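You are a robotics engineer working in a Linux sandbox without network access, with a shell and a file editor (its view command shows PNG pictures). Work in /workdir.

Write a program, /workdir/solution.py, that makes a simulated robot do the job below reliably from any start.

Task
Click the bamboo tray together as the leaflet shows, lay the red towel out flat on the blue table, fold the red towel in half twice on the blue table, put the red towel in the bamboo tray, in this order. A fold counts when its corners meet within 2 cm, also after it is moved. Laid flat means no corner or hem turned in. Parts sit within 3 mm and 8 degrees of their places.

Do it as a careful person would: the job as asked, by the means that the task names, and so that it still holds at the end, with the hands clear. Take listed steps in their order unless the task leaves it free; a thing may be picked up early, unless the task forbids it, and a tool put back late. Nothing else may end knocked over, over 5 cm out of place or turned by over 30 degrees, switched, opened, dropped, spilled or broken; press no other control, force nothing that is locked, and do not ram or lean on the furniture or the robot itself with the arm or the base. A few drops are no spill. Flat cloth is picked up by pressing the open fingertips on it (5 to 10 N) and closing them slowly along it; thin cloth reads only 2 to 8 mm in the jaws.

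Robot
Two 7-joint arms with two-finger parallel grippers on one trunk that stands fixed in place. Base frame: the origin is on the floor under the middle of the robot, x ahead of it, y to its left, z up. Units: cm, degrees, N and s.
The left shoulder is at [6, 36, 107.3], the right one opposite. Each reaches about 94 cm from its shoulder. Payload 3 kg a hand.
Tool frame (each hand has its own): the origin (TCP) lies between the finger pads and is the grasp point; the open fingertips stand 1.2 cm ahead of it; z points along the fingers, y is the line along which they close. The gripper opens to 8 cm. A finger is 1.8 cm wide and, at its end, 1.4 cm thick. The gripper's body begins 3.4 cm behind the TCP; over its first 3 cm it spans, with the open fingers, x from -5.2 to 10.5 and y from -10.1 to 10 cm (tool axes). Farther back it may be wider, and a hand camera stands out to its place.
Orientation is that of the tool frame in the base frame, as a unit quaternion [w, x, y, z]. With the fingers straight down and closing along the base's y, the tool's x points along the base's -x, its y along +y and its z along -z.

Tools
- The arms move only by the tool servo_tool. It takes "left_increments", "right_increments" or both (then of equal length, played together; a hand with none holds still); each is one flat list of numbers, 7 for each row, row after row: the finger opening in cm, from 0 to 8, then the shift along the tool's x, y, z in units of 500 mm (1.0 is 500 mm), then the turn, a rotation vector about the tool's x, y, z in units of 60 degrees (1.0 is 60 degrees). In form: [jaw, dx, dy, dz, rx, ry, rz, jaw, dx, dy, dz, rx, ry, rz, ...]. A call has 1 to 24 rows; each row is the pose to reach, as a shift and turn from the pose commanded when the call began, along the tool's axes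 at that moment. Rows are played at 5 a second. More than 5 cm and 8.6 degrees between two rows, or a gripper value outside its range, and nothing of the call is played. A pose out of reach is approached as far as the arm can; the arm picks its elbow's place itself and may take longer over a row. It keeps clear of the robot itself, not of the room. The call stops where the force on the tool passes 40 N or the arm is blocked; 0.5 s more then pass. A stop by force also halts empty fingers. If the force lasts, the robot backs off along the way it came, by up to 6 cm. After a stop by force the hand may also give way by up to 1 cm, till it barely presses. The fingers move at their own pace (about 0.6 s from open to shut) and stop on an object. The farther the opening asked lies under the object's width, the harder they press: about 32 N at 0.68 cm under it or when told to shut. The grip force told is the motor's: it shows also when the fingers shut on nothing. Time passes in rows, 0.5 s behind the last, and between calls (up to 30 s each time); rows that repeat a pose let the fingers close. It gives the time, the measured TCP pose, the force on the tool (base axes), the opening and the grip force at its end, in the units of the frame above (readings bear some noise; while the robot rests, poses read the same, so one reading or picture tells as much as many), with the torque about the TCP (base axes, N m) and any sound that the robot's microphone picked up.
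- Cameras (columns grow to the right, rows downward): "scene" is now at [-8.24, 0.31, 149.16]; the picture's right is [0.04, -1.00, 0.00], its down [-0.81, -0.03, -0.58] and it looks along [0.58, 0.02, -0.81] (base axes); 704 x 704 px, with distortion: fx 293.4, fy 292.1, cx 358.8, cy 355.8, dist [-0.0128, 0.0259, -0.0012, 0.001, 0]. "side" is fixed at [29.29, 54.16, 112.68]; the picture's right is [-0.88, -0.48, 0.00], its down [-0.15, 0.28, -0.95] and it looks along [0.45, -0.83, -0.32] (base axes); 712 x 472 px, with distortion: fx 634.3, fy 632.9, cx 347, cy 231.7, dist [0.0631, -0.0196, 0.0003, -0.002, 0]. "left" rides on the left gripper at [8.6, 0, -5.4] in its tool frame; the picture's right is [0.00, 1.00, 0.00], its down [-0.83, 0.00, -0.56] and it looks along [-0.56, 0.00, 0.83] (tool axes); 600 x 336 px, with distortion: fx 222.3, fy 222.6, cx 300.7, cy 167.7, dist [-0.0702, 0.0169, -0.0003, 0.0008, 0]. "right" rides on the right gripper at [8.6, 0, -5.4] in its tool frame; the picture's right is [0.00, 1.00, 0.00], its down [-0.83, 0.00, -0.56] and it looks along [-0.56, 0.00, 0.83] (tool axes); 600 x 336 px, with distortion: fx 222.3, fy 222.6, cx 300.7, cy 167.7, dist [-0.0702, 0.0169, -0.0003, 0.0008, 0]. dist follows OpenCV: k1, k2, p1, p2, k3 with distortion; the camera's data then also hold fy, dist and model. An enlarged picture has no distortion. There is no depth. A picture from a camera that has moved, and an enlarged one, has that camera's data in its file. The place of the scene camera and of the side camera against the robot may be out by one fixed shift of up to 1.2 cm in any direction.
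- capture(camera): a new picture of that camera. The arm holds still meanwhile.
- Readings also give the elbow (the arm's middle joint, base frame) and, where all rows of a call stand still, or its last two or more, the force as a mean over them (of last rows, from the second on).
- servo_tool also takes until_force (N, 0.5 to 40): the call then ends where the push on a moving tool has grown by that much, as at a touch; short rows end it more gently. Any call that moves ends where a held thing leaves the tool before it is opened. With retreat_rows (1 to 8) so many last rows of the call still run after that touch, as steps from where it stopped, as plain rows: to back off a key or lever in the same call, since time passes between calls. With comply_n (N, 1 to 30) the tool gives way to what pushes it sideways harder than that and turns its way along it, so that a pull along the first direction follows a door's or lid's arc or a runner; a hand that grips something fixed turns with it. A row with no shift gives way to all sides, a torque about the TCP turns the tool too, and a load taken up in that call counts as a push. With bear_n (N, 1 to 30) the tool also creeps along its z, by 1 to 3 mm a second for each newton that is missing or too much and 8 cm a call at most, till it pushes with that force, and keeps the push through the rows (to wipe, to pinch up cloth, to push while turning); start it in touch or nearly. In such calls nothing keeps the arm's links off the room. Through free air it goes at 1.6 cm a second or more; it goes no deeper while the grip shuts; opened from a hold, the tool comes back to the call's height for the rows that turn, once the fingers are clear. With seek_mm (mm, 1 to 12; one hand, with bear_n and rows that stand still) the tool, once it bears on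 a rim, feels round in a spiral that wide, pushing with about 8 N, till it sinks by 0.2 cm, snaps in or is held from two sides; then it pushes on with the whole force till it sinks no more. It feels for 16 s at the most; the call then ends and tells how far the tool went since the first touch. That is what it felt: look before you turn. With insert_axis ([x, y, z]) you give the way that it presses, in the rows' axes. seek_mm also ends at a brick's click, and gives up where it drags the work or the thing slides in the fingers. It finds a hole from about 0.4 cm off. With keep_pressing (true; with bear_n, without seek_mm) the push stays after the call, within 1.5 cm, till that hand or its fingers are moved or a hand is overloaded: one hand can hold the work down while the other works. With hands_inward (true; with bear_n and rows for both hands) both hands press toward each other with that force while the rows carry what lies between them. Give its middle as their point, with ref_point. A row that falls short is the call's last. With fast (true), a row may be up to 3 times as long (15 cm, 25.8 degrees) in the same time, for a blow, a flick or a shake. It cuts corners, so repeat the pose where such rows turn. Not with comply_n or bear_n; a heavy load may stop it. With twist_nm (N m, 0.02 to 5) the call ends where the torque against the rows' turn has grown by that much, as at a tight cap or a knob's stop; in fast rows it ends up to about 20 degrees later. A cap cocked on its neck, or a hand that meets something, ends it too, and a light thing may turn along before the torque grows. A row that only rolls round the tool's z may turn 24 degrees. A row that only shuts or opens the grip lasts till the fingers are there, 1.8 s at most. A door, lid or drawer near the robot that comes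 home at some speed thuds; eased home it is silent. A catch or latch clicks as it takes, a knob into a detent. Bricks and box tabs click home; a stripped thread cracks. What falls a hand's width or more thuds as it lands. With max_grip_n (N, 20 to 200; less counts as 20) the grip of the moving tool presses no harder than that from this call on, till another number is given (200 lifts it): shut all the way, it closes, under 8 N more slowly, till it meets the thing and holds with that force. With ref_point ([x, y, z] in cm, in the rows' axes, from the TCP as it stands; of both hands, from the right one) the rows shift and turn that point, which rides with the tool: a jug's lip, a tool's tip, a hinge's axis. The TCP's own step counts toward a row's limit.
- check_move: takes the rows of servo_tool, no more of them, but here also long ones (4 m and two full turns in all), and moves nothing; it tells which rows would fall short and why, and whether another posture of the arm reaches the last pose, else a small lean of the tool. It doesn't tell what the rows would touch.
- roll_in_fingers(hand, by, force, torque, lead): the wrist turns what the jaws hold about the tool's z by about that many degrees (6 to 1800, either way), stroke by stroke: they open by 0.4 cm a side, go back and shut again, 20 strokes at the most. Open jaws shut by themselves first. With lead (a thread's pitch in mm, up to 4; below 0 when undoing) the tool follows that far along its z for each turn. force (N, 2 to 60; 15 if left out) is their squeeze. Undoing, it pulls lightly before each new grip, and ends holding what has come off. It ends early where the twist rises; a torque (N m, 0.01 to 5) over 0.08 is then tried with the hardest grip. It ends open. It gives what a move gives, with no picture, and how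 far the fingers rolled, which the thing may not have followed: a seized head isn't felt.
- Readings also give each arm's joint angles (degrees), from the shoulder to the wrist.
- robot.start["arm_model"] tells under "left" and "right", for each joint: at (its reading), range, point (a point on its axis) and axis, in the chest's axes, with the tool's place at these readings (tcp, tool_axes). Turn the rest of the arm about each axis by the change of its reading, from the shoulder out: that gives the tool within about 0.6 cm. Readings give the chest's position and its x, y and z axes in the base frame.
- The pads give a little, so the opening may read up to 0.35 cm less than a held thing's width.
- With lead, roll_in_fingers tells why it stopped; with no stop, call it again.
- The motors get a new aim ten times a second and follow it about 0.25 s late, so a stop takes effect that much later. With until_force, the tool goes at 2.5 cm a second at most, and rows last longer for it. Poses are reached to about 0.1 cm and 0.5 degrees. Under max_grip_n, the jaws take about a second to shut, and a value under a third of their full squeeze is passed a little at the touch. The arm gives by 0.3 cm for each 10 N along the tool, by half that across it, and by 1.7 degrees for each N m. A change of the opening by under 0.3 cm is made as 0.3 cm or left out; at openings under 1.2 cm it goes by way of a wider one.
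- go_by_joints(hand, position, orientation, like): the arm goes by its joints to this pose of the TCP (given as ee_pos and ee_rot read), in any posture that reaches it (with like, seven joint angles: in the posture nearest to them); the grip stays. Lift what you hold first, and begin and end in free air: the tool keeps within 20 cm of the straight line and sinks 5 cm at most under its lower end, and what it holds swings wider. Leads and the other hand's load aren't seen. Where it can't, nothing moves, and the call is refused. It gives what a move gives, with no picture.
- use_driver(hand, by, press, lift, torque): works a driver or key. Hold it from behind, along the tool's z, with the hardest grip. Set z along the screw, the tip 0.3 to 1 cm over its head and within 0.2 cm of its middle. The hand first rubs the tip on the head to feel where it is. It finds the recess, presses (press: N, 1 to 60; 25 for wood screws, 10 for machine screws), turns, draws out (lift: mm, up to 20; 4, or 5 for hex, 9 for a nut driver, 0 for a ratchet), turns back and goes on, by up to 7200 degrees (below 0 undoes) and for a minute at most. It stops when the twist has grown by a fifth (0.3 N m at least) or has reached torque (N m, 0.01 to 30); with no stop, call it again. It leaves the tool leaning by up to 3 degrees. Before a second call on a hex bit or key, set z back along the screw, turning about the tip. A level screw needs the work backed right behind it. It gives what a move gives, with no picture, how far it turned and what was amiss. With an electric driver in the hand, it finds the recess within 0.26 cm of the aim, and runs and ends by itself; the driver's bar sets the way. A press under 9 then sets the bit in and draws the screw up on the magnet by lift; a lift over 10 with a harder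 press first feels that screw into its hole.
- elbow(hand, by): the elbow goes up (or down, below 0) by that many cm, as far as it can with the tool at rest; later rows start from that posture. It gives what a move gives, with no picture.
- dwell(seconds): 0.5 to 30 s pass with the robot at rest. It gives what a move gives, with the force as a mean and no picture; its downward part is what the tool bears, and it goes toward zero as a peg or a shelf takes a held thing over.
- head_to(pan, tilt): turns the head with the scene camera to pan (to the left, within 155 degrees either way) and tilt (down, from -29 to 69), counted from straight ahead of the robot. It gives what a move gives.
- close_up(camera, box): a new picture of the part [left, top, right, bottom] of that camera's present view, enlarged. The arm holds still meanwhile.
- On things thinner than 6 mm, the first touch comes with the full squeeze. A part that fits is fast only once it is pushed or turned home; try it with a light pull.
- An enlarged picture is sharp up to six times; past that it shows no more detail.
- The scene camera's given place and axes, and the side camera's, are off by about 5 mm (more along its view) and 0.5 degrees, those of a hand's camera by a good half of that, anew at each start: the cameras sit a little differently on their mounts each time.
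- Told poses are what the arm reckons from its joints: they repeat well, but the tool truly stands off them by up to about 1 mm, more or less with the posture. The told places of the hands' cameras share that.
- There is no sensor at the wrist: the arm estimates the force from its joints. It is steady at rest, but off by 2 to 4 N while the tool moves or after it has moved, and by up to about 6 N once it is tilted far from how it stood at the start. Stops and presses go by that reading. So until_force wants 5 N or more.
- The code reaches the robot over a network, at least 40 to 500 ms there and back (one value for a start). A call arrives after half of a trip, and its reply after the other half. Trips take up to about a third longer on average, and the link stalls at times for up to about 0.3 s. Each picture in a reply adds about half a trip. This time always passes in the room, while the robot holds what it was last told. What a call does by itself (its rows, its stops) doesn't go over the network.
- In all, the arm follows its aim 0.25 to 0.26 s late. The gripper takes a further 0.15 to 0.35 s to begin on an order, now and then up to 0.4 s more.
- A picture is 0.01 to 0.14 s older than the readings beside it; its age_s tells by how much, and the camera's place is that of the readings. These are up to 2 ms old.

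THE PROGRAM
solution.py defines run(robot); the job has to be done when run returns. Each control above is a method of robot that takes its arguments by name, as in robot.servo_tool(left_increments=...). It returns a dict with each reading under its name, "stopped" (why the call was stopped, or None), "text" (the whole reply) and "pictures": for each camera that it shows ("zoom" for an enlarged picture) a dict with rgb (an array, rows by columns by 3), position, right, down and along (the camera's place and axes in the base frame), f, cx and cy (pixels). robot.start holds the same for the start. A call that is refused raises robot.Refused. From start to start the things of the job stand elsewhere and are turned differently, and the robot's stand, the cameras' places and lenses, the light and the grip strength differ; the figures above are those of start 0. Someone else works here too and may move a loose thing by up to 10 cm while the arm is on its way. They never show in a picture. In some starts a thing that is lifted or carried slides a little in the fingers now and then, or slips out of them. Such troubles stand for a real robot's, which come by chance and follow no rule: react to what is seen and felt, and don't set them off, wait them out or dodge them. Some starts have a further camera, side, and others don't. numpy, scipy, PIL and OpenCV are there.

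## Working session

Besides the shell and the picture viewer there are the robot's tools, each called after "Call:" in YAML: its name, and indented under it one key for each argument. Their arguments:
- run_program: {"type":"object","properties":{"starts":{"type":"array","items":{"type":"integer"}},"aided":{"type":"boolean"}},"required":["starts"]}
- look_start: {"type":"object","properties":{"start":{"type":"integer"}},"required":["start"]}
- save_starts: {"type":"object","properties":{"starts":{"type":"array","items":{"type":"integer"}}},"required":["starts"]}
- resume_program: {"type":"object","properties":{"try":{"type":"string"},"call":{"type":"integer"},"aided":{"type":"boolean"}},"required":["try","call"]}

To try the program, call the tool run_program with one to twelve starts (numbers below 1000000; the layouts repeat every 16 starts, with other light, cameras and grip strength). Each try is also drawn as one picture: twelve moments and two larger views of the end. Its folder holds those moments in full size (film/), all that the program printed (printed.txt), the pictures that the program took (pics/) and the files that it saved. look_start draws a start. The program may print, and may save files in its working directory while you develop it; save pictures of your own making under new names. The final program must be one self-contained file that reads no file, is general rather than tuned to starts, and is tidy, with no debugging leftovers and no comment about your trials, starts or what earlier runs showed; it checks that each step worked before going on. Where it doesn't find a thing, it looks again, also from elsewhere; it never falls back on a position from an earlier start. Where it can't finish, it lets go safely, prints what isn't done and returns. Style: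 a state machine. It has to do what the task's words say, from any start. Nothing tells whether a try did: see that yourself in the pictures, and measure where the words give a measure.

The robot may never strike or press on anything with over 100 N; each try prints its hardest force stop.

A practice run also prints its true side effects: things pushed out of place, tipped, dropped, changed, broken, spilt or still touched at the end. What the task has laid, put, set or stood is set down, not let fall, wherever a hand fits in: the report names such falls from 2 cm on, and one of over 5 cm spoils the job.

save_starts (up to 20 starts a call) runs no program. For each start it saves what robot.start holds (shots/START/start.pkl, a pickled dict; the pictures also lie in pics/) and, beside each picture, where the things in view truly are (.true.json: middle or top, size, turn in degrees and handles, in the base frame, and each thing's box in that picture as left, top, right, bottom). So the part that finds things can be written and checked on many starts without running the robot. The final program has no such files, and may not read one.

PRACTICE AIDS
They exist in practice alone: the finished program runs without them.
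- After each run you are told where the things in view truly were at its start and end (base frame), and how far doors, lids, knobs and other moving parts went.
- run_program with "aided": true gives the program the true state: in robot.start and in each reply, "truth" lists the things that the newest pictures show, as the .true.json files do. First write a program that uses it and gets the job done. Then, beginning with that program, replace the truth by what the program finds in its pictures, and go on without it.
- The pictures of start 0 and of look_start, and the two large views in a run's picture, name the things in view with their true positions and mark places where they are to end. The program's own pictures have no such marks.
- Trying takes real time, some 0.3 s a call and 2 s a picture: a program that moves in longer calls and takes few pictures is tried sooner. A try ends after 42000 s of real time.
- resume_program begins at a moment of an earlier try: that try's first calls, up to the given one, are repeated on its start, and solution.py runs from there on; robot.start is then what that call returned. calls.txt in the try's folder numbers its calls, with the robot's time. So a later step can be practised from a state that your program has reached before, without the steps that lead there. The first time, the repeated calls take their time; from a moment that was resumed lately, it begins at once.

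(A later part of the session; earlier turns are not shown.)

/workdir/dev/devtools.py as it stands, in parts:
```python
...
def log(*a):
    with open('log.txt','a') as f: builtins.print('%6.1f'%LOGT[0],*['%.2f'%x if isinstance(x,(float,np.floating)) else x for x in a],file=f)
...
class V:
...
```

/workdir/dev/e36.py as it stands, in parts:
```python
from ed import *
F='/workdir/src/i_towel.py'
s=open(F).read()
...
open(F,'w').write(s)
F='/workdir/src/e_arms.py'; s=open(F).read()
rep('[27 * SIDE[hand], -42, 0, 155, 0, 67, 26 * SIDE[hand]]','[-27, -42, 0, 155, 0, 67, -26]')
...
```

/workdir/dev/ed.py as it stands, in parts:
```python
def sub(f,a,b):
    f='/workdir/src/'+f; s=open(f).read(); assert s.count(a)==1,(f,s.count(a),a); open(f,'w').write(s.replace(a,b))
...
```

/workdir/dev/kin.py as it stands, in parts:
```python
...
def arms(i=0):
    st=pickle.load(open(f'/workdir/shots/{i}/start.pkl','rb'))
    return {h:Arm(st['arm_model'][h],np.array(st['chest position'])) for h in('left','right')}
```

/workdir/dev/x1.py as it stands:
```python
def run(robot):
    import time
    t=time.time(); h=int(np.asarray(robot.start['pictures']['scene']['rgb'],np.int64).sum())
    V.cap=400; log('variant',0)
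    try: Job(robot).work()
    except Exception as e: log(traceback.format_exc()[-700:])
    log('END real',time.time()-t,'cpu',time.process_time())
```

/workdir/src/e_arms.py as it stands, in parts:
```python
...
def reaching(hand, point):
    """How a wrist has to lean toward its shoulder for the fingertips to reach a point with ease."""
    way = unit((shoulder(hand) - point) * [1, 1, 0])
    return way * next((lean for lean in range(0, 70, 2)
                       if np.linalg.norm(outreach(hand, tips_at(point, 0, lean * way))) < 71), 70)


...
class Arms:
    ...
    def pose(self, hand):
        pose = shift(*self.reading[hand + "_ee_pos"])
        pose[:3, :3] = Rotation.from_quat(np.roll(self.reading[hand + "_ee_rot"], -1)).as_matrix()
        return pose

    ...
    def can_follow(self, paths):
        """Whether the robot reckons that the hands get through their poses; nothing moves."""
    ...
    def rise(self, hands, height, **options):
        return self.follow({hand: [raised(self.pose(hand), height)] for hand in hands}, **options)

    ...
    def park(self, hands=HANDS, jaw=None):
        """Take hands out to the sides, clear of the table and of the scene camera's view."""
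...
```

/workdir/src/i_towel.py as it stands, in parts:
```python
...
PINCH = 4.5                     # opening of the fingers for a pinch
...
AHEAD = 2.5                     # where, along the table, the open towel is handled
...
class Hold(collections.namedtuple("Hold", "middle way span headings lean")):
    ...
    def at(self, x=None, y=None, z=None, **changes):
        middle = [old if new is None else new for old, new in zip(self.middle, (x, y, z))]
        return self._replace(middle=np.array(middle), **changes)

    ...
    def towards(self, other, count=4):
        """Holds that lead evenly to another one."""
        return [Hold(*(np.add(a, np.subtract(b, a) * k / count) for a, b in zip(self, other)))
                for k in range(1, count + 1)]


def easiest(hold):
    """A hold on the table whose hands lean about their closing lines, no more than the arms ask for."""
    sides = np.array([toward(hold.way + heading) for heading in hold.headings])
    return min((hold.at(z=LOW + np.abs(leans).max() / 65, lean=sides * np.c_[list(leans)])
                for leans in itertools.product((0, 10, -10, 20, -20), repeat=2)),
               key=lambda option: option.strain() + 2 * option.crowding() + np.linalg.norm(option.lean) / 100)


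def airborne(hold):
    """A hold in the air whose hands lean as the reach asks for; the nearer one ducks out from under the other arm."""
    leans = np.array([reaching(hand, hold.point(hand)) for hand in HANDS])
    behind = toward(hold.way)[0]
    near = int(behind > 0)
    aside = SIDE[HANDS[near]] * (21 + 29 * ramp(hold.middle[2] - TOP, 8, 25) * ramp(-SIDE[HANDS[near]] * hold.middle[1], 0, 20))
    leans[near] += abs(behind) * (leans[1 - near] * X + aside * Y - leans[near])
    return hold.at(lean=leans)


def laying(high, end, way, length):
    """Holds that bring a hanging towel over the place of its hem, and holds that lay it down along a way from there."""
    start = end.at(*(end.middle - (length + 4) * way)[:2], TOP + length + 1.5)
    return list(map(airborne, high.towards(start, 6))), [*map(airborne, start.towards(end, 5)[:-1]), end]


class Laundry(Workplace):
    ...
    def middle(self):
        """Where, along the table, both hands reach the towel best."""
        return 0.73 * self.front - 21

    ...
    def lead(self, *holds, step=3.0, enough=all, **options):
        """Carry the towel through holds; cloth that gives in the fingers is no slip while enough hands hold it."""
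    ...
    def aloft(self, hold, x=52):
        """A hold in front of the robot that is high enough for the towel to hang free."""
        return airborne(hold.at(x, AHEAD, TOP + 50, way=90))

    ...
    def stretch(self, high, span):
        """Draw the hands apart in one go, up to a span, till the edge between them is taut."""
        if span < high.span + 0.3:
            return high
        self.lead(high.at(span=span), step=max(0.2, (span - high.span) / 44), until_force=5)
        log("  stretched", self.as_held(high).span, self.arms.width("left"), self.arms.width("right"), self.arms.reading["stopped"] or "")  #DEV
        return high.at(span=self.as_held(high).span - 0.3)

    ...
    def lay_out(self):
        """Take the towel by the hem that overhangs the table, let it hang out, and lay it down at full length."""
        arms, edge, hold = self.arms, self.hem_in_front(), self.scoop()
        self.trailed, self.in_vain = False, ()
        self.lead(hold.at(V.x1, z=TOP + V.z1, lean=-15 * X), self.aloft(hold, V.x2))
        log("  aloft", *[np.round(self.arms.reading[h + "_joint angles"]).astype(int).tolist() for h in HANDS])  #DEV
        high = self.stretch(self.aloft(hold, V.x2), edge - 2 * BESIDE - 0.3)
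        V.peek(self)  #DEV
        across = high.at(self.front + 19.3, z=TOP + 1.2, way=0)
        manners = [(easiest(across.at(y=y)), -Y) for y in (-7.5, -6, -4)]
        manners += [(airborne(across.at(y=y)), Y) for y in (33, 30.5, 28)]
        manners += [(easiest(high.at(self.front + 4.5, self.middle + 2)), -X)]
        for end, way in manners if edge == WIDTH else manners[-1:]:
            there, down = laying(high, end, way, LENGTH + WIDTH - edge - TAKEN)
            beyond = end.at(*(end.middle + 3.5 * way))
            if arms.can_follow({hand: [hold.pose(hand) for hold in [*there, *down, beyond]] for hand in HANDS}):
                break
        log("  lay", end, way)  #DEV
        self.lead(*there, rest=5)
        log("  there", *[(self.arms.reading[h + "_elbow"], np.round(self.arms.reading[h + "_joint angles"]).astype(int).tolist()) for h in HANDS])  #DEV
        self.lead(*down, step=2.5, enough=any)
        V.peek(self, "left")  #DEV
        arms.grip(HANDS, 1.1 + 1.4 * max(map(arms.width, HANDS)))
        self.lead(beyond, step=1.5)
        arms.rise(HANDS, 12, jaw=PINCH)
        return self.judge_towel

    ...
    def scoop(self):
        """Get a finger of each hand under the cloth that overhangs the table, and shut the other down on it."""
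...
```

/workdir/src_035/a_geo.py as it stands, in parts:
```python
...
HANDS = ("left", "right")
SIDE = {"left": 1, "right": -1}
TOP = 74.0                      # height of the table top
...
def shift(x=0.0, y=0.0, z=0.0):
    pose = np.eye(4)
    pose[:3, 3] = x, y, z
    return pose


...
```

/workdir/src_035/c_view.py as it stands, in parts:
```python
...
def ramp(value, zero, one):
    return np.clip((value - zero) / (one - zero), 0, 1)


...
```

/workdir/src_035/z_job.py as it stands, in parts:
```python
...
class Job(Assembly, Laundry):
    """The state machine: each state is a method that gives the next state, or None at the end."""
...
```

```bash
cd /workdir/dev; cat > p1.py <<'E'
def run(robot):
    import time; t0=time.time()
    job=Job(robot); arms=job.arms; V.peeks=False
    tb=[t for t in robot.start['truth'] if t['name']=='blue table'][0]; front=tb['top'][0]-36.2
    job.table=shift(front,tb['top'][1],TOP); arms.width=lambda h:0.2
    job.front_edge=lambda: np.array([[front-1.9,20,TOP],[front-1.9,-15.4,TOP]])
    J=lambda: [np.round(arms.reading[h+"_joint angles"]).astype(int).tolist() for h in HANDS]
    log('front',front)
    for x2,y,fl,ls,rs in ((65,-11,-35,(-14,0),(-14,-50)),(65,-11,-35,(-14,0),(-14,-63)),(65,-8,-25,(-16,10),(-10,-65)),(65,-9.5,-30,(-16,0),(0,-62)),(65,-9.5,-30,(-16,0),(-25,-60))):
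      try:
        log('=== variant',x2,y,fl,ls,rs)
        arms.park(jaw=PINCH); hold=job.scoop()
        high=hold.at(x2,AHEAD,TOP+50,lean=0*X); job.lead(hold.at(58,z=TOP+20,lean=-15*X),high); log('aloft',*J())
        end=high.at(front+19.3,y,TOP+1.2,way=0,lean=np.array([[fl,0,0],[-20,0,0]]))
        start=end.at(y=y+51.2,z=TOP+48.9,lean=np.array([[*ls,0],[*rs,0]]))
        there,down,beyond=high.towards(start,6),start.towards(end,5),end.at(y=y-3.5)
        log('check',arms.can_follow({hand:[h.pose(hand) for h in [*there,*down,beyond]] for hand in HANDS}))
        job.lead(*there,rest=5); log('there',*J())
        job.lead(*down[:4],step=2.5); log('down',*J())
        log('rest',arms.can_follow({hand:[h.pose(hand) for h in [down[-1],beyond]] for hand in HANDS}))
      except Exception as e: log('FAILED',repr(e),*J())
      try: arms.rise(HANDS,8); arms.park(jaw=PINCH)
      except Exception as e: log('FAILED park',repr(e),*J())
    log('END real',time.time()-t0)
E
python3 build.py p1.py
```

```text
(no output)
```

Call:
run_program:
  starts: [326,330,335,324]
  aided: true

```text
start 326: the program ran to its end; ended at 188 s after 72 calls; force stops 0; side effects: none; picture: runs/037_start326/film.png
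truly, at the start (base frame, cm): bamboo tray middle [71.5, -47.8, 75.7], turned 87.0 degrees; back board middle [75.6, -14.5, 76.6], turned -64.0 degrees; name block middle [59.4, -23.1, 76.1], turned -168.0 degrees; black side rail middle [68.0, 1.6, 74.8], turned -95.0 degrees; black side rail middle [59.7, -13.1, 74.8], turned 65.0 degrees; red towel middle [64.0, 15.1, 75.9], its own corners [[54.6, 25.2, 76.2], [56.1, 5.4, 74.1], [75.0, 7.8, 74.5], [75.1, 21.8, 74.1]], 23% lying open; blue table top [76.5, -5.0, 74.0], turned -90.0 degrees; bamboo tray top [71.5, -47.8, 74.6], turned 87.0 degrees; leaflet middle [92.9, 1.9, 87.3], turned -83.0 degrees
truly, at the end (base frame, cm): bamboo tray middle [71.5, -47.8, 75.7], turned 87.0 degrees; back board middle [75.6, -14.5, 76.6], turned -64.0 degrees; name block middle [59.4, -23.1, 76.1], turned -168.0 degrees; black side rail middle [68.0, 1.6, 74.8], turned -95.0 degrees; black side rail middle [59.7, -13.1, 74.8], turned 65.0 degrees; red towel middle [64.0, 15.1, 75.9], its own corners [[54.6, 25.2, 76.2], [56.1, 5.4, 74.1], [75.0, 7.8, 74.5], [75.1, 21.8, 74.1]], 23% lying open; blue table top [76.5, -5.0, 74.0], turned -90.0 degrees; bamboo tray top [71.5, -47.8, 74.6], turned 87.0 degrees

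start 330: the program ran to its end; ended at 199 s after 73 calls; force stops 0; side effects: none; picture: runs/037_start330/film.png
truly, at the start (base frame, cm): bamboo tray middle [61.8, -47.8, 75.7], turned 172.0 degrees; back board middle [72.8, -8.7, 76.6], turned -81.0 degrees; name block middle [80.6, -15.3, 76.1], turned 27.0 degrees; black side rail middle [53.4, -20.7, 74.8], turned -115.0 degrees; black side rail middle [58.3, -5.4, 74.8], turned 95.0 degrees; red towel middle [64.0, 10.1, 75.9], its own corners [[54.6, 20.2, 76.2], [56.1, 0.4, 74.1], [75.0, 2.7, 74.5], [75.1, 16.8, 74.1]], 23% lying open; blue table top [76.5, -10.0, 74.0], turned -90.0 degrees; bamboo tray top [61.8, -47.8, 74.6], turned 172.0 degrees
truly, at the end (base frame, cm): bamboo tray middle [61.8, -47.8, 75.7], turned 172.0 degrees; back board middle [72.8, -8.7, 76.6], turned -81.0 degrees; name block middle [80.6, -15.3, 76.1], turned 27.0 degrees; black side rail middle [53.4, -20.7, 74.8], turned -115.0 degrees; black side rail middle [58.3, -5.4, 74.8], turned 95.0 degrees; red towel middle [64.0, 10.1, 75.9], its own corners [[54.6, 20.2, 76.2], [56.1, 0.4, 74.1], [75.0, 2.7, 74.5], [75.1, 16.8, 74.1]], 23% lying open; blue table top [76.5, -10.0, 74.0], turned -90.0 degrees; bamboo tray top [61.8, -47.8, 74.6], turned 172.0 degrees

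start 335: the program ran to its end; ended at 203 s after 73 calls; force stops 0; side effects: none; picture: runs/037_start335/film.png
truly, at the start (base frame, cm): bamboo tray middle [67.3, -50.4, 75.7], turned -105.0 degrees; back board middle [76.5, -15.4, 76.6], turned -115.0 degrees; name block middle [62.4, -28.2, 76.1], turned 123.0 degrees; black side rail middle [52.8, -10.1, 74.8], turned 79.0 degrees; black side rail middle [48.9, -25.7, 74.8], turned 131.0 degrees; red towel middle [64.0, 5.1, 75.9], its own corners [[54.6, 15.2, 76.2], [56.1, -4.6, 74.1], [75.0, -2.3, 74.5], [75.1, 11.8, 74.1]], 23% lying open; blue table top [76.5, -15.0, 74.0], turned -90.0 degrees; bamboo tray top [67.3, -50.4, 74.6], turned -105.0 degrees
truly, at the end (base frame, cm): bamboo tray middle [67.3, -50.4, 75.7], turned -105.0 degrees; back board middle [76.5, -15.4, 76.6], turned -115.0 degrees; name block middle [62.4, -28.2, 76.1], turned 123.0 degrees; black side rail middle [52.8, -10.1, 74.8], turned 79.0 degrees; black side rail middle [48.9, -25.7, 74.8], turned 131.0 degrees; red towel middle [64.0, 5.1, 75.9], its own corners [[54.6, 15.2, 76.2], [56.1, -4.6, 74.1], [75.0, -2.3, 74.5], [75.1, 11.8, 74.1]], 23% lying open; blue table top [76.5, -15.0, 74.0], turned -90.0 degrees; bamboo tray top [67.3, -50.4, 74.6], turned -105.0 degrees

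start 324: the program ran to its end; ended at 203 s after 73 calls; force stops 0; side effects: none; picture: runs/037_start324/film.png
truly, at the start (base frame, cm): bamboo tray middle [60.2, -40.1, 75.7], turned 30.0 degrees; back board middle [67.3, -5.2, 76.6], turned -83.0 degrees; name block middle [72.2, -3.0, 76.1], turned -103.0 degrees; black side rail middle [46.3, -0.1, 74.8], turned -93.0 degrees; black side rail middle [57.2, -9.5, 74.8], turned 180.0 degrees; red towel middle [59.0, 20.1, 75.9], its own corners [[49.6, 30.2, 76.2], [51.1, 10.4, 74.1], [70.0, 12.7, 74.5], [70.1, 26.8, 74.1]], 23% lying open; blue table top [71.5, 0.0, 74.0], turned -90.0 degrees; bamboo tray top [60.2, -40.1, 74.6], turned 30.0 degrees
truly, at the end (base frame, cm): bamboo tray middle [60.2, -40.1, 75.7], turned 30.0 degrees; back board middle [67.3, -5.2, 76.6], turned -83.0 degrees; name block middle [72.2, -3.0, 76.1], turned -103.0 degrees; black side rail middle [46.3, -0.1, 74.8], turned -93.0 degrees; black side rail middle [57.2, -9.5, 74.8], turned 180.0 degrees; red towel middle [59.0, 20.1, 75.9], its own corners [[49.6, 30.2, 76.2], [51.1, 10.4, 74.1], [70.0, 12.7, 74.5], [70.1, 26.8, 74.1]], 23% lying open; blue table top [71.5, 0.0, 74.0], turned -90.0 degrees; bamboo tray top [60.2, -40.1, 74.6], turned 30.0 degrees
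```

```bash
cd /workdir; for s in 326 330 335 324; do echo "=== $s"; grep -v "joints \[\]\|clamped\|low elbow" runs/037_start$s/log.txt | cut -c1-170; done
```

```text
=== 326
   0.0 front 40.30
   0.0 === variant 65 -11 -35 (-14, 0) (-14, -50)
  21.6 aloft [10, 12, 9, 76, -2, 91, -72] [3, 17, 23, 70, -7, 94, -65]
  21.6 check True
  27.7 there [-52, 30, 67, 75, -30, 79, -169] [45, 33, 24, 71, -4, 27, 62]
  33.1 down [1, 55, 37, 85, -76, 39, -103] [47, 15, -9, 144, -42, 1, 80]
  33.1 rest True
  39.2 === variant 65 -11 -35 (-14, 0) (-14, -63)
  59.6 aloft [6, 12, 13, 76, -3, 92, -72] [11, 17, 13, 70, -4, 94, -66]
  59.6 check True
  64.7 there [-15, 16, 14, 77, -4, 74, -182] [46, 32, 24, 78, 23, 10, 39]
  70.8 down [26, 47, 3, 88, -42, 23, -116] [60, 16, -15, 147, 2, -5, 44]
  70.8 rest True
  75.8 === variant 65 -8 -25 (-16, 10) (-10, -65)
  98.0 aloft [4, 13, 16, 75, -4, 92, -70] [18, 16, 4, 71, -1, 93, -68]
  98.0 check True
 103.6 there [-23, 17, 17, 77, 7, 72, -189] [52, 37, 19, 68, 31, 15, 35]
 109.0 down [20, 45, 7, 90, -29, 26, -131] [62, 18, -14, 143, 8, -3, 40]
 109.0 rest True
 113.3 === variant 65 -9.50 -30 (-16, 0) (0, -62)
 134.5 aloft [8, 12, 12, 76, -3, 92, -71] [13, 16, 10, 70, -3, 94, -67]
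 134.5 check True
 140.3 there [-15, 15, 12, 79, -2, 70, -183] [46, 36, 24, 68, 33, 26, 35]
 146.6 down [24, 46, 4, 90, -37, 25, -123] [56, 16, -11, 145, 0, 0, 46]
 146.6 rest True
 150.9 === variant 65 -9.50 -30 (-16, 0) (-25, -60)
 173.2 aloft [5, 13, 14, 76, -3, 92, -71] [9, 17, 16, 70, -5, 94, -66]
 173.2 check True
 178.5 there [-17, 15, 15, 79, -3, 71, -183] [56, 33, 11, 77, -2, 6, 63]
 184.1 down [22, 46, 6, 88, -39, 25, -122] [69, 18, -27, 146, -21, -5, 66]
 184.1 rest True
 188.2 END real 393.80
=== 330
   0.0 front 40.30
   0.0 === variant 65 -11 -35 (-14, 0) (-14, -50)
  22.6 aloft [10, 13, 9, 76, -2, 92, -72] [3, 17, 23, 71, -6, 93, -66]
  22.6 check True
  29.2 there [-51, 28, 65, 75, -28, 78, -169] [46, 34, 24, 71, -4, 27, 63]
  35.5 down [2, 54, 36, 85, -75, 38, -104] [47, 15, -9, 144, -42, 1, 79]
  35.5 rest True
  43.4 === variant 65 -11 -35 (-14, 0) (-14, -63)
  65.5 aloft [10, 12, 8, 77, -2, 91, -72] [9, 16, 16, 71, -5, 93, -66]
  65.5 check True
  70.7 there [-12, 16, 10, 76, -2, 74, -182] [45, 32, 25, 79, 22, 10, 40]
  76.2 down [30, 47, -2, 88, -37, 22, -119] [60, 16, -17, 148, -2, -5, 47]
  76.2 rest True
  80.6 === variant 65 -8 -25 (-16, 10) (-10, -65)
 103.3 aloft [10, 12, 8, 77, -2, 92, -72] [9, 17, 16, 70, -4, 94, -66]
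 103.3 check True
 108.8 there [-17, 16, 9, 77, 10, 72, -190] [48, 38, 25, 69, 24, 14, 39]
 115.0 down [25, 45, 1, 91, -22, 24, -136] [60, 18, -13, 144, 2, -2, 46]
 115.0 rest True
 120.3 === variant 65 -9.50 -30 (-16, 0) (0, -62)
 142.5 aloft [5, 12, 14, 76, -3, 92, -71] [20, 16, 2, 71, 0, 93, -68]
 142.5 check True
 147.7 there [-17, 15, 14, 79, -3, 70, -183] [49, 36, 19, 67, 38, 28, 33]
 153.2 down [23, 46, 6, 88, -38, 26, -122] [58, 16, -12, 145, 6, -1, 41]
 153.2 rest True
 157.6 === variant 65 -9.50 -30 (-16, 0) (-25, -60)
 179.4 aloft [9, 13, 10, 75, -2, 92, -71] [20, 16, 2, 71, 0, 93, -68]
 179.4 check True
 185.6 there [-14, 15, 10, 79, -2, 70, -184] [59, 33, 7, 76, 7, 6, 56]
 191.9 down [26, 46, 1, 90, -34, 23, -124] [72, 18, -27, 146, -9, -5, 57]
 191.9 rest True
 199.1 END real 420.32
=== 335
   0.0 front 40.30
   0.0 === variant 65 -11 -35 (-14, 0) (-14, -50)
  22.6 aloft [15, 12, 2, 76, -1, 92, -73] [3, 18, 24, 70, -7, 94, -65]
  22.6 check True
  30.0 there [-55, 58, 102, 72, -67, 97, -155] [45, 34, 25, 71, -4, 27, 63]
  35.5 down [-17, 76, 70, 86, -105, 61, -104] [49, 15, -12, 144, -42, 1, 79]
  35.5 rest True
  45.3 === variant 65 -11 -35 (-14, 0) (-14, -63)
  66.7 aloft [7, 12, 12, 76, -3, 92, -71] [8, 16, 16, 71, -4, 93, -67]
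  66.7 check True
  72.0 there [-15, 16, 14, 77, -4, 74, -182] [45, 32, 25, 79, 21, 10, 40]
  77.5 down [26, 47, 2, 88, -42, 23, -116] [62, 16, -18, 148, -2, -6, 48]
  77.5 rest True
  82.1 === variant 65 -8 -25 (-16, 10) (-10, -65)
 104.7 aloft [3, 13, 17, 76, -4, 92, -71] [16, 16, 7, 70, -2, 94, -67]
 104.7 check True
 110.2 there [-24, 17, 18, 77, 7, 72, -189] [51, 38, 20, 68, 29, 15, 36]
 116.5 down [20, 46, 7, 90, -30, 26, -130] [62, 18, -15, 143, 6, -2, 42]
 116.5 rest True
 122.5 === variant 65 -9.50 -30 (-16, 0) (0, -62)
 144.8 aloft [8, 12, 11, 76, -2, 92, -71] [20, 16, 2, 70, -1, 94, -68]
 144.8 check True
 150.2 there [-15, 15, 12, 79, -2, 71, -184] [49, 36, 19, 67, 37, 27, 34]
 155.7 down [24, 46, 4, 89, -37, 24, -123] [56, 16, -10, 144, 8, -1, 39]
 155.7 rest True
 160.4 === variant 65 -9.50 -30 (-16, 0) (-25, -60)
 183.0 aloft [7, 12, 12, 76, -3, 92, -72] [19, 16, 3, 71, -1, 93, -68]
 183.0 check True
 189.2 there [-15, 15, 12, 79, -2, 70, -183] [59, 33, 7, 77, 6, 6, 57]
 195.4 down [24, 46, 4, 89, -37, 25, -123] [70, 18, -26, 146, -10, -5, 57]
 195.4 rest True
 203.4 END real 422.80
=== 324
   0.0 front 35.30
   0.0 === variant 65 -11 -35 (-14, 0) (-14, -50)
  24.4 aloft [12, 13, 6, 76, -1, 92, -72] [1, 17, 26, 71, -7, 93, -64]
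  24.4 check True
  30.0 there [-8, 5, 4, 91, 0, 70, -184] [44, 29, 28, 79, -10, 24, 70]
  35.5 down [33, 40, -4, 100, -42, 18, -111] [43, 11, -4, 146, -66, 3, 104]
  35.5 rest True
  41.7 === variant 65 -11 -35 (-14, 0) (-14, -63)
  63.3 aloft [12, 12, 6, 76, -1, 92, -72] [2, 17, 25, 71, -7, 93, -65]
  63.3 check True
  69.0 there [-8, 6, 4, 90, 1, 70, -184] [45, 28, 28, 87, 12, 5, 51]
  74.5 down [34, 40, -6, 100, -43, 18, -110] [78, 14, -34, 152, -26, -7, 73]
  74.5 rest True
  82.2 === variant 65 -8 -25 (-16, 10) (-10, -65)
 104.7 aloft [12, 13, 6, 75, -1, 92, -72] [0, 17, 26, 71, -8, 93, -64]
 104.7 check True
 110.8 there [-12, 6, 2, 90, 13, 70, -193] [46, 34, 30, 78, 16, 8, 47]
 116.5 down [29, 39, -2, 102, -25, 19, -130] [73, 14, -25, 149, -19, -4, 68]
 116.5 rest True
 121.2 === variant 65 -9.50 -30 (-16, 0) (0, -62)
 144.1 aloft [11, 13, 7, 75, -1, 92, -72] [2, 17, 26, 71, -8, 93, -64]
 144.1 check True
 149.7 there [-9, 4, 3, 93, 1, 67, -185] [40, 33, 35, 77, 24, 19, 42]
 155.2 down [30, 40, -2, 101, -38, 20, -117] [60, 12, -16, 150, -26, -2, 71]
 155.2 rest True
 159.9 === variant 65 -9.50 -30 (-16, 0) (-25, -60)
 182.1 aloft [13, 13, 4, 76, -1, 92, -72] [6, 16, 19, 71, -6, 94, -66]
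 182.1 check True
 188.5 there [-7, 4, 1, 93, 1, 67, -186] [58, 29, 9, 83, -15, 3, 78]
 194.8 down [32, 39, -4, 101, -34, 19, -120] [83, 17, -42, 147, -52, -6, 98]
 194.8 rest True
 202.9 END real 433.02
```

```bash
cd /workdir/dev; grep -n "reaching(" ../src/*; python3 - <<'E'
from ed import *
F='i_towel.py'
sub('e_arms.py','lean * way))) < 71), 70)','lean * way))) < 74), 70)')
sub(F,'(21 + 29 * ramp(hold.middle[2] - TOP, 8, 25) * ramp(-SIDE[HANDS[near]] * hold.middle[1], 0, 20))','(21 + 42 * ramp(hold.middle[2] - TOP, 8, 25) * ramp(-SIDE[HANDS[near]] * hold.middle[1], 0, 35))')
sub(F,'''    start = end.at(*(end.middle - (length + 4) * way)[:2], TOP + length + 1.5)
    return list(map(airborne, high.towards(start, 6))), [*map(airborne, start.towards(end, 5)[:-1]), end]''','''    start = airborne(end.at(*(end.middle - (length + 4) * way)[:2], TOP + length + 1.5))
    return high.towards(start, 6), start.towards(end, 5)''')
sub(F,'''hold.at(V.x1, z=TOP + V.z1, lean=-15 * X), self.aloft(hold, V.x2))''','''hold.at(58, z=TOP + 20, lean=-15 * X), self.aloft(hold, 65))''')
sub(F,'self.stretch(self.aloft(hold, V.x2)','self.stretch(self.aloft(hold, 65)')
sub(F,'[(easiest(across.at(y=y)), -Y) for y in (-7.5, -6, -4)]','[(across.at(y=y, lean=np.outer([-28, -20], X)), -Y) for y in (-9.5, -7.5)]')
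sub(F,'for y in (33, 30.5, 28)]','for y in (33, 29)]')
E
python3 dry.py q 2>&1 | grep -v "^==\|BODY fold" | sed 's/np.float64//g;s/array//g' | cut -c1-330; sed -n '/def lay_out/,/return self.judge/p' ../src/i_towel.py
```

```text
../src/e_arms.py:53:def reaching(hand, point):
../src/i_towel.py:68:    leans = np.array([reaching(hand, hold.point(hand)) for hand in HANDS])
##### 45.3 -15 flat A
102 {('drag', 'right'): ((0.9), ([ 85., -11.,  75.]), -13), ('judge_towel', 'right'): ((0.3), ([ 83., -11.,  96.]), -18), ('fold', 'right'): ((0.8), ([ 50.,  34., 102.]), -58), ('fold', 'left'): ((1.1), ([80., -4., 78.]), -28), ('judge_towel', 'left'): ((1.0), ([80., -4., 96.]), -28), ('fold_again', 'left'): ((0.9), ([43., 22., 
##### 30.3 -5 heap A
192 {('lay_out', 'left'): ((2.0), ([28., 17., 79.]), 50), ('lay_out', 'right'): ((0.6), ([ 28., -13.,  79.]), 45), ('fold_again', 'left'): ((0.7), ([28., 11., 87.]), 42)}
##### 40.3 5 heap A
194 {('lay_out', 'left'): ((1.2), ([ 74., -13.,  76.]), 144), ('judge_towel', 'left'): ((0.9), ([ 74., -13.,  96.]), 144), ('fold', 'left'): ((0.3), ([75., -7., 78.]), -32), ('fold_again', 'left'): ((1.5), ([38., 19., 87.]), 61)}
##### 35.3 0 heap A
194 {('lay_out', 'left'): ((1.1), ([33., 17., 79.]), 55), ('fold_again', 'left'): ((1.5), ([33., 15., 87.]), 52)}
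##### 40.3 -15 long B
178 {('lay_out', 'left'): ((1.8), ([38., 25., 79.]), 70), ('lay_out', 'right'): ((0.8), ([ 38., -21.,  79.]), 64), ('fold', 'left'): ((0.3), ([75., -7., 78.]), -32), ('fold_again', 'left'): ((1.5), ([38., 19., 87.]), 61)}
##### 45.3 -5 heap A
195 {('lay_out', 'left'): ((3.4), ([ 79., -13.,  76.]), 146), ('judge_towel', 'left'): ((3.0), ([ 79., -13.,  96.]), 146), ('smooth', 'right'): ((1.0), ([ 65., -14.,  90.]), -109), ('judge_towel', 'right'): ((0.9), ([ 65., -15.,  96.]), -108), ('fold', 'right'): ((0.8), ([ 50.,  34., 102.]), -58), ('fold', 'left'): ((1.1), ([80.
##### 30.3 -5 long B
182 {('lay_out', 'left'): ((6.0), ([28., 25., 79.]), 63), ('lay_out', 'right'): ((3.7), ([ 28., -21.,  79.]), 55), ('fold_again', 'left'): ((0.7), ([28., 11., 87.]), 42)}
    def lay_out(self):
        """Take the towel by the hem that overhangs the table, let it hang out, and lay it down at full length."""
        arms, edge, hold = self.arms, self.hem_in_front(), self.scoop()
        self.trailed, self.in_vain = False, ()
        self.lead(hold.at(58, z=TOP + 20, lean=-15 * X), self.aloft(hold, 65))
        log("  aloft", *[np.round(self.arms.reading[h + "_joint angles"]).astype(int).tolist() for h in HANDS])  #DEV
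        high = self.stretch(self.aloft(hold, 65), edge - 2 * BESIDE - 0.3)
        V.peek(self)  #DEV
        across = high.at(self.front + 19.3, z=TOP + 1.2, way=0)
        manners = [(across.at(y=y, lean=np.outer([-28, -20], X)), -Y) for y in (-9.5, -7.5)]
        manners += [(airborne(across.at(y=y)), Y) for y in (33, 29)]
        manners += [(easiest(high.at(self.front + 4.5, self.middle + 2)), -X)]
        for end, way in manners if edge == WIDTH else manners[-1:]:
            there, down = laying(high, end, way, LENGTH + WIDTH - edge - TAKEN)
            beyond = end.at(*(end.middle + 3.5 * way))
            if arms.can_follow({hand: [hold.pose(hand) for hold in [*there, *down, beyond]] for hand in HANDS}):
                break
        log("  lay", end, way)  #DEV
        self.lead(*there, rest=5)
        log("  there", *[(self.arms.reading[h + "_elbow"], np.round(self.arms.reading[h + "_joint angles"]).astype(int).tolist()) for h in HANDS])  #DEV
        self.lead(*down, step=2.5, enough=any)
        V.peek(self, "left")  #DEV
        arms.grip(HANDS, 1.1 + 1.4 * max(map(arms.width, HANDS)))
        self.lead(beyond, step=1.5)
        arms.rise(HANDS, 12, jaw=PINCH)
        return self.judge_towel
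```

```bash
cd /workdir/dev; sed -i 's/V.cap=400;/V.cap=480; V.peeks=False;/' x1.py; python3 build.py x1.py; cp -r ../src ../src_038
```

```text
(no output)
```

Call:
run_program:
  starts: [356,358,359,361,362,363,365,367,352,353,355,366]
  aided: true

```text
start 356: the program ran to its end; ended at 546 s after 277 calls; force stops 0; side effects: none; picture: runs/038_start356/film.png
truly, at the start (base frame, cm): bamboo tray middle [60.2, -40.1, 75.7], turned 30.0 degrees; back board middle [67.3, -5.2, 76.6], turned -83.0 degrees; name block middle [72.2, -3.0, 76.1], turned -103.0 degrees; black side rail middle [46.3, -0.1, 74.8], turned -93.0 degrees; black side rail middle [57.2, -9.5, 74.8], turned 180.0 degrees; red towel middle [59.0, 20.1, 75.9], its own corners [[49.6, 30.2, 76.2], [51.1, 10.4, 74.1], [70.0, 12.7, 74.5], [70.1, 26.8, 74.1]], 23% lying open; blue table top [71.5, 0.0, 74.0], turned -90.0 degrees; bamboo tray top [60.2, -40.1, 74.6], turned 30.0 degrees
truly, at the end (base frame, cm): bamboo tray middle [50.1, -28.4, 75.7], turned 0.0 degrees; back board middle [50.2, -13.1, 77.2], turned 180.0 degrees; name block middle [50.0, -43.8, 76.7], turned -180.0 degrees; black side rail middle [38.4, -28.3, 78.2], turned 179.0 degrees; black side rail middle [61.8, -28.5, 78.2], turned -1.0 degrees; red towel middle [48.5, -28.4, 75.1], its own corners [[39.7, -16.4, 74.7], [40.8, -16.5, 75.2], [40.4, -17.0, 75.1], [39.9, -16.9, 74.9]], 26% lying open; blue table top [71.5, 0.0, 74.0], turned -90.0 degrees; bamboo tray top [50.1, -28.4, 74.6], turned 0.0 degrees

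start 358: the program ran to its end; ended at 633 s after 331 calls; force stops 0; side effects: none; picture: runs/038_start358/film.png
truly, at the start (base frame, cm): bamboo tray middle [71.5, -47.9, 75.7], turned 87.0 degrees; back board middle [75.6, -14.5, 76.6], turned -64.0 degrees; name block middle [59.4, -23.1, 76.1], turned -168.0 degrees; black side rail middle [68.0, 1.6, 74.8], turned -95.0 degrees; black side rail middle [59.7, -13.1, 74.8], turned 65.0 degrees; red towel middle [64.0, 15.0, 75.9], its own corners [[54.7, 25.1, 76.2], [56.1, 5.4, 74.1], [75.0, 7.7, 74.5], [75.1, 21.8, 74.1]], 23% lying open; blue table top [76.5, -5.0, 74.0], turned -90.0 degrees; bamboo tray top [71.5, -47.9, 74.6], turned 87.0 degrees; leaflet middle [92.9, 1.9, 87.3], turned -83.0 degrees
truly, at the end (base frame, cm): bamboo tray middle [54.9, -24.6, 75.7], turned -1.0 degrees; back board middle [55.2, -9.2, 77.2], turned 179.0 degrees; name block middle [54.7, -40.0, 76.7], turned 180.0 degrees; black side rail middle [66.6, -24.7, 78.2], turned -1.0 degrees; black side rail middle [43.2, -24.4, 78.2], turned 179.0 degrees; red towel middle [53.9, -24.8, 75.1], its own corners [[45.0, -12.7, 74.7], [47.3, -12.3, 75.2], [46.6, -12.9, 75.2], [45.2, -13.3, 74.9]], 27% lying open; blue table top [76.5, -5.0, 74.0], turned -90.0 degrees; bamboo tray top [54.9, -24.6, 74.6], turned -1.0 degrees
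insert: the block has not gone down into its slot
stand_up: what the hand held has slipped out of it

start 359: the program ran to its end; ended at 618 s after 313 calls; force stops 0; side effects: none; picture: runs/038_start359/film.png
truly, at the start (base frame, cm): bamboo tray middle [56.5, -39.9, 75.7], turned 6.0 degrees; back board middle [71.9, -5.4, 76.6], turned -70.0 degrees; name block middle [62.8, -3.0, 76.1], turned 10.0 degrees; black side rail middle [57.9, -12.3, 74.8], turned -43.0 degrees; black side rail middle [48.9, 0.1, 74.8], turned -88.0 degrees; red towel middle [59.0, 15.1, 75.9], its own corners [[49.6, 25.2, 76.2], [51.1, 5.4, 74.1], [70.0, 7.7, 74.5], [70.1, 21.8, 74.1]], 23% lying open; blue table top [71.5, -5.0, 74.0], turned -90.0 degrees; bamboo tray top [56.5, -39.9, 74.6], turned 6.0 degrees; leaflet middle [89.6, -12.5, 87.3], turned -82.0 degrees
truly, at the end (base frame, cm): bamboo tray middle [49.8, -28.4, 75.7], turned -1.0 degrees; back board middle [50.0, -13.0, 77.2], turned 179.0 degrees; name block middle [49.7, -43.8, 76.7], turned 0.0 degrees; black side rail middle [61.5, -28.5, 78.2], turned 179.0 degrees; black side rail middle [38.1, -28.3, 78.2], turned 180.0 degrees; red towel middle [48.8, -28.7, 75.1], its own corners [[40.3, -16.5, 74.7], [42.0, -16.4, 75.5], [41.1, -16.9, 75.2], [40.5, -16.9, 74.9]], 27% lying open; blue table top [71.5, -5.0, 74.0], turned -90.0 degrees; bamboo tray top [49.8, -28.4, 74.6], turned -1.0 degrees
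align: what the hand held has slipped out of it

start 361: the program ran to its end; ended at 595 s after 288 calls; force stops 0; side effects: none; picture: runs/038_start361/film.png
truly, at the start (base frame, cm): bamboo tray middle [68.0, -25.5, 75.7], turned -90.0 degrees; back board middle [76.1, 1.4, 76.6], turned -78.0 degrees; name block middle [71.3, -9.1, 76.1], turned -176.0 degrees; black side rail middle [64.1, 10.3, 74.8], turned 99.0 degrees; black side rail middle [51.6, -5.8, 75.7], turned -83.0 degrees; red towel middle [64.0, 25.0, 75.9], its own corners [[54.7, 35.1, 76.2], [56.1, 15.4, 74.1], [75.0, 17.7, 74.5], [75.1, 31.8, 74.1]], 23% lying open; blue table top [76.5, 5.0, 74.0], turned -90.0 degrees; bamboo tray top [68.0, -25.5, 74.6], turned -90.0 degrees; leaflet middle [91.2, 11.1, 87.3], turned -93.0 degrees
truly, at the end (base frame, cm): bamboo tray middle [54.8, -24.4, 75.7], turned 0.0 degrees; back board middle [55.0, -9.0, 77.2], turned 0.0 degrees; name block middle [54.7, -39.8, 76.7], turned -1.0 degrees; black side rail middle [66.5, -24.5, 78.2], turned 0.0 degrees; black side rail middle [43.1, -24.3, 78.2], turned 0.0 degrees; red towel middle [53.8, -24.4, 75.0], its own corners [[44.9, -12.3, 74.7], [47.2, -12.1, 75.5], [46.4, -12.7, 75.4], [45.0, -12.7, 74.9]], 28% lying open; blue table top [76.5, 5.0, 74.0], turned -90.0 degrees; bamboo tray top [54.8, -24.4, 74.6], turned 0.0 degrees
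draw_tray_near: the hand does not get down to the tray

start 362: the program ran to its end; ended at 692 s after 336 calls; force stops 0; side effects: none; picture: runs/038_start362/film.png
truly, at the start (base frame, cm): bamboo tray middle [61.8, -47.8, 75.7], turned 172.0 degrees; back board middle [72.8, -8.7, 76.6], turned -81.0 degrees; name block middle [80.6, -15.3, 76.1], turned 27.0 degrees; black side rail middle [53.4, -20.7, 74.8], turned -115.0 degrees; black side rail middle [58.3, -5.4, 74.8], turned 95.0 degrees; red towel middle [64.0, 10.1, 75.9], its own corners [[54.6, 20.2, 76.2], [56.1, 0.4, 74.1], [75.0, 2.7, 74.5], [75.1, 16.8, 74.1]], 23% lying open; blue table top [76.5, -10.0, 74.0], turned -90.0 degrees; bamboo tray top [61.8, -47.8, 74.6], turned 172.0 degrees
truly, at the end (base frame, cm): bamboo tray middle [54.9, -24.0, 75.7], turned -179.0 degrees; back board middle [55.2, -39.4, 77.2], turned -179.0 degrees; name block middle [54.7, -8.6, 76.7], turned 0.0 degrees; black side rail middle [66.6, -23.8, 78.2], turned -179.0 degrees; black side rail middle [43.2, -24.3, 78.2], turned 1.0 degrees; red towel middle [53.2, -23.9, 75.1], its own corners [[43.8, -12.1, 75.1], [46.1, -12.0, 75.2], [45.3, -12.7, 75.3], [44.1, -12.4, 75.2]], 26% lying open; blue table top [76.5, -10.0, 74.0], turned -90.0 degrees; bamboo tray top [54.9, -24.0, 74.6], turned -179.0 degrees
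pick: what the hand held has slipped out of it
stand_up: what the hand held has slipped out of it
stand_up: the left hand does not reach the part

start 363: the program ran to its end; ended at 551 s after 281 calls; force stops 0; side effects: none; picture: runs/038_start363/film.png
truly, at the start (base frame, cm): bamboo tray middle [62.7, -31.3, 75.7], turned 179.0 degrees; back board middle [76.5, 0.2, 76.6], turned -80.0 degrees; name block middle [84.3, -12.3, 76.1], turned 156.0 degrees; black side rail middle [63.3, -7.7, 74.8], turned -103.0 degrees; black side rail middle [58.7, 2.6, 74.8], turned -69.0 degrees; red towel middle [64.0, 20.1, 75.9], its own corners [[54.6, 30.2, 76.2], [56.1, 10.4, 74.1], [75.0, 12.7, 74.5], [75.1, 26.8, 74.1]], 23% lying open; blue table top [76.5, 0.0, 74.0], turned -90.0 degrees; bamboo tray top [62.7, -31.3, 74.6], turned 179.0 degrees
truly, at the end (base frame, cm): bamboo tray middle [55.0, -23.3, 75.7], turned -179.0 degrees; back board middle [55.1, -38.7, 77.2], turned -179.0 degrees; name block middle [54.9, -7.8, 76.7], turned -180.0 degrees; black side rail middle [43.3, -23.4, 78.2], turned -179.0 degrees; black side rail middle [66.7, -23.2, 78.2], turned -180.0 degrees; red towel middle [53.6, -23.3, 75.0], its own corners [[44.4, -11.4, 74.7], [46.4, -11.4, 75.2], [45.7, -12.0, 75.0], [44.6, -12.0, 74.9]], 26% lying open; blue table top [76.5, 0.0, 74.0], turned -90.0 degrees; bamboo tray top [55.0, -23.3, 74.6], turned -179.0 degrees

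start 365: the program ran to its end; ended at 628 s after 317 calls; force stops 0; side effects: none; picture: runs/038_start365/film.png
truly, at the start (base frame, cm): bamboo tray middle [68.2, -33.5, 75.7], turned -17.0 degrees; back board middle [77.5, -0.7, 76.6], turned -86.0 degrees; name block middle [74.1, 3.6, 76.1], turned 92.0 degrees; black side rail middle [56.3, 10.5, 74.8], turned -84.0 degrees; black side rail middle [56.9, -6.4, 74.8], turned -111.0 degrees; red towel middle [64.0, 25.0, 75.9], its own corners [[54.7, 35.1, 76.2], [56.1, 15.4, 74.1], [75.0, 17.7, 74.5], [75.1, 31.8, 74.1]], 23% lying open; blue table top [76.5, 5.0, 74.0], turned -90.0 degrees; bamboo tray top [68.2, -33.5, 74.6], turned -17.0 degrees; leaflet middle [90.5, 8.5, 87.3], turned -92.0 degrees
truly, at the end (base frame, cm): bamboo tray middle [54.9, -24.1, 75.7], turned 0.0 degrees; back board middle [55.1, -8.7, 77.2], turned 0.0 degrees; name block middle [54.9, -39.5, 76.7], turned 0.0 degrees; black side rail middle [66.6, -24.2, 78.2], turned 180.0 degrees; black side rail middle [43.2, -24.0, 78.2], turned 180.0 degrees; red towel middle [53.8, -24.2, 75.1], its own corners [[45.3, -11.9, 74.7], [47.4, -11.9, 75.4], [46.3, -12.5, 75.3], [45.6, -12.2, 74.9]], 27% lying open; blue table top [76.5, 5.0, 74.0], turned -90.0 degrees; bamboo tray top [54.9, -24.1, 74.6], turned 0.0 degrees
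pick: the rail is not squarely in the fingers

start 367: the program ran to its end; ended at 652 s after 290 calls; force stops 0; side effects: none; picture: runs/038_start367/film.png
truly, at the start (base frame, cm): bamboo tray middle [67.3, -50.4, 75.7], turned -105.0 degrees; back board middle [76.5, -15.4, 76.6], turned -115.0 degrees; name block middle [62.4, -28.2, 76.1], turned 123.0 degrees; black side rail middle [52.8, -10.1, 74.8], turned 79.0 degrees; black side rail middle [48.9, -25.7, 74.8], turned 131.0 degrees; red towel middle [64.0, 5.1, 75.9], its own corners [[54.6, 15.2, 76.2], [56.1, -4.6, 74.1], [75.0, -2.3, 74.5], [75.1, 11.8, 74.1]], 23% lying open; blue table top [76.5, -15.0, 74.0], turned -90.0 degrees; bamboo tray top [67.3, -50.4, 74.6], turned -105.0 degrees; leaflet middle [97.0, -10.8, 87.3], turned -89.0 degrees
truly, at the end (base frame, cm): bamboo tray middle [54.9, -25.1, 75.7], turned -180.0 degrees; back board middle [55.0, -40.5, 77.2], turned -179.0 degrees; name block middle [54.8, -9.7, 76.7], turned -180.0 degrees; black side rail middle [66.6, -25.0, 78.2], turned 0.0 degrees; black side rail middle [43.2, -25.2, 78.2], turned -180.0 degrees; red towel middle [53.9, -25.3, 75.1], its own corners [[45.0, -13.1, 74.7], [47.0, -12.9, 75.1], [46.0, -13.9, 75.1], [45.3, -13.8, 74.9]], 27% lying open; blue table top [76.5, -15.0, 74.0], turned -90.0 degrees; bamboo tray top [54.9, -25.1, 74.6], turned -180.0 degrees

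start 352: the program ran to its end; ended at 541 s after 275 calls; force stops 0; side effects: none; picture: runs/038_start352/film.png
truly, at the start (base frame, cm): bamboo tray middle [73.0, -53.0, 75.7], turned -104.0 degrees; back board middle [76.8, -27.6, 76.6], turned -92.0 degrees; name block middle [67.9, -29.5, 76.1], turned -69.0 degrees; black side rail middle [76.1, -12.9, 74.8], turned -117.0 degrees; black side rail middle [51.1, -20.6, 74.8], turned -170.0 degrees; red towel middle [68.8, 11.5, 74.1], its own corners [[49.5, -12.9, 74.1], [84.3, -14.3, 76.0], [87.9, 34.9, 74.1], [52.5, 37.0, 74.1]], 100% lying open; blue table top [81.5, -15.0, 74.0], turned -90.0 degrees; bamboo tray top [73.0, -53.0, 74.6], turned -104.0 degrees
truly, at the end (base frame, cm): bamboo tray middle [59.7, -22.1, 75.7], turned -180.0 degrees; back board middle [59.7, -37.5, 77.2], turned -179.0 degrees; name block middle [59.6, -6.7, 76.7], turned 0.0 degrees; black side rail middle [71.4, -22.0, 78.2], turned 0.0 degrees; black side rail middle [48.0, -22.2, 78.2], turned -180.0 degrees; red towel middle [58.7, -22.2, 75.2], its own corners [[49.5, -10.8, 75.0], [50.3, -10.7, 74.8], [50.4, -10.6, 74.7], [50.5, -10.4, 75.2]], 27% lying open; blue table top [81.5, -15.0, 74.0], turned -90.0 degrees; bamboo tray top [59.7, -22.1, 74.6], turned -180.0 degrees
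align: what the hand held has slipped out of it

start 353: the program ran to its end; ended at 450 s after 223 calls; force stops 0; side effects: none; picture: runs/038_start353/film.png
truly, at the start (base frame, cm): bamboo tray middle [58.2, -40.4, 75.7], turned 73.0 degrees; back board middle [66.3, -9.3, 76.7], turned -92.0 degrees; name block middle [56.6, -13.0, 76.1], turned -89.0 degrees; black side rail middle [74.2, -6.9, 74.8], turned 10.0 degrees; black side rail middle [40.4, -14.1, 75.7], turned -119.0 degrees; red towel middle [53.7, 18.5, 74.1], its own corners [[31.8, -3.6, 74.1], [66.9, -8.9, 74.1], [75.2, 39.6, 74.1], [40.2, 45.7, 74.1]], 100% lying open; blue table top [66.5, -5.0, 74.0], turned -90.0 degrees; bamboo tray top [58.2, -40.4, 74.6], turned 73.0 degrees; leaflet middle [90.4, -10.6, 87.3], turned -88.0 degrees
truly, at the end (base frame, cm): bamboo tray middle [50.1, -32.8, 75.7], turned 0.0 degrees; back board middle [50.1, -17.4, 77.2], turned 180.0 degrees; name block middle [50.1, -48.3, 76.7], turned 180.0 degrees; black side rail middle [38.4, -32.8, 78.2], turned 180.0 degrees; black side rail middle [61.8, -32.8, 78.2], turned -180.0 degrees; red towel middle [48.8, -32.5, 75.1], its own corners [[39.9, -21.0, 75.0], [40.4, -20.9, 74.8], [40.5, -20.8, 74.7], [40.7, -20.7, 75.1]], 26% lying open; blue table top [66.5, -5.0, 74.0], turned -90.0 degrees; bamboo tray top [50.1, -32.8, 74.6], turned 0.0 degrees

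start 355: the program ran to its end; ended at 640 s after 327 calls; force stops 0; side effects: none; picture: runs/038_start355/film.png
truly, at the start (base frame, cm): bamboo tray middle [64.5, -40.6, 75.7], turned 79.0 degrees; back board middle [78.5, -9.9, 76.6], turned -61.0 degrees; name block middle [50.6, -4.6, 76.2], turned -173.0 degrees; black side rail middle [58.4, -17.8, 74.8], turned -100.0 degrees; red towel middle [64.2, 21.8, 74.2], its own corners [[52.9, -6.9, 74.1], [86.9, 1.1, 74.4], [75.5, 49.7, 74.1], [41.0, 41.4, 74.1]], 100% lying open; blue table top [76.5, -5.0, 74.0], turned -90.0 degrees; bamboo tray top [64.5, -40.6, 74.6], turned 79.0 degrees
truly, at the end (base frame, cm): bamboo tray middle [54.8, -26.7, 75.7], turned -1.0 degrees; back board middle [55.1, -11.3, 77.2], turned 179.0 degrees; name block middle [54.5, -42.1, 76.7], turned 180.0 degrees; black side rail middle [66.5, -26.9, 78.2], turned -1.0 degrees; black side rail middle [43.1, -26.5, 78.2], turned -1.0 degrees; red towel middle [54.2, -26.4, 75.0], its own corners [[45.5, -15.1, 74.9], [45.8, -14.5, 74.9], [46.1, -14.6, 74.7], [45.7, -14.6, 75.0]], 26% lying open; blue table top [76.5, -5.0, 74.0], turned -90.0 degrees; bamboo tray top [54.8, -26.7, 74.6], turned -1.0 degrees
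align: what the hand held has slipped out of it
insert: the block has not gone down into its slot

start 366: the program ran to its end; ended at 648 s after 317 calls; force stops 1, the hardest at 54 N; side effects: none; picture: runs/038_start366/film.png
truly, at the start (base frame, cm): bamboo tray middle [75.2, -42.1, 75.7], turned 173.0 degrees; back board middle [83.8, -10.7, 76.6], turned -94.0 degrees; name block middle [72.6, -15.4, 76.1], turned 92.0 degrees; black side rail middle [58.5, -4.8, 74.8], turned 95.0 degrees; black side rail middle [61.2, -18.7, 74.8], turned -97.0 degrees; red towel middle [66.2, 19.3, 74.1], its own corners [[42.5, 3.4, 69.2], [71.2, -10.8, 74.1], [92.2, 34.5, 74.1], [59.8, 49.0, 74.1]], 100% lying open; blue table top [81.5, -5.0, 74.0], turned -90.0 degrees; bamboo tray top [75.2, -42.1, 74.6], turned 173.0 degrees
truly, at the end (base frame, cm): bamboo tray middle [59.7, -21.7, 75.7], turned -180.0 degrees; back board middle [59.9, -37.1, 77.2], turned -179.0 degrees; name block middle [59.7, -6.4, 76.7], turned 1.0 degrees; black side rail middle [71.4, -21.6, 78.2], turned 0.0 degrees; black side rail middle [48.0, -21.8, 78.2], turned -179.0 degrees; red towel middle [58.3, -21.7, 75.1], its own corners [[49.5, -10.1, 74.9], [50.2, -9.9, 74.9], [50.2, -9.9, 74.7], [50.3, -9.8, 75.1]], 26% lying open; blue table top [81.5, -5.0, 74.0], turned -90.0 degrees; bamboo tray top [59.7, -21.7, 74.6], turned -180.0 degrees
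stand_up: the left hand does not reach the part
stand_up: the left hand does not reach the part
```

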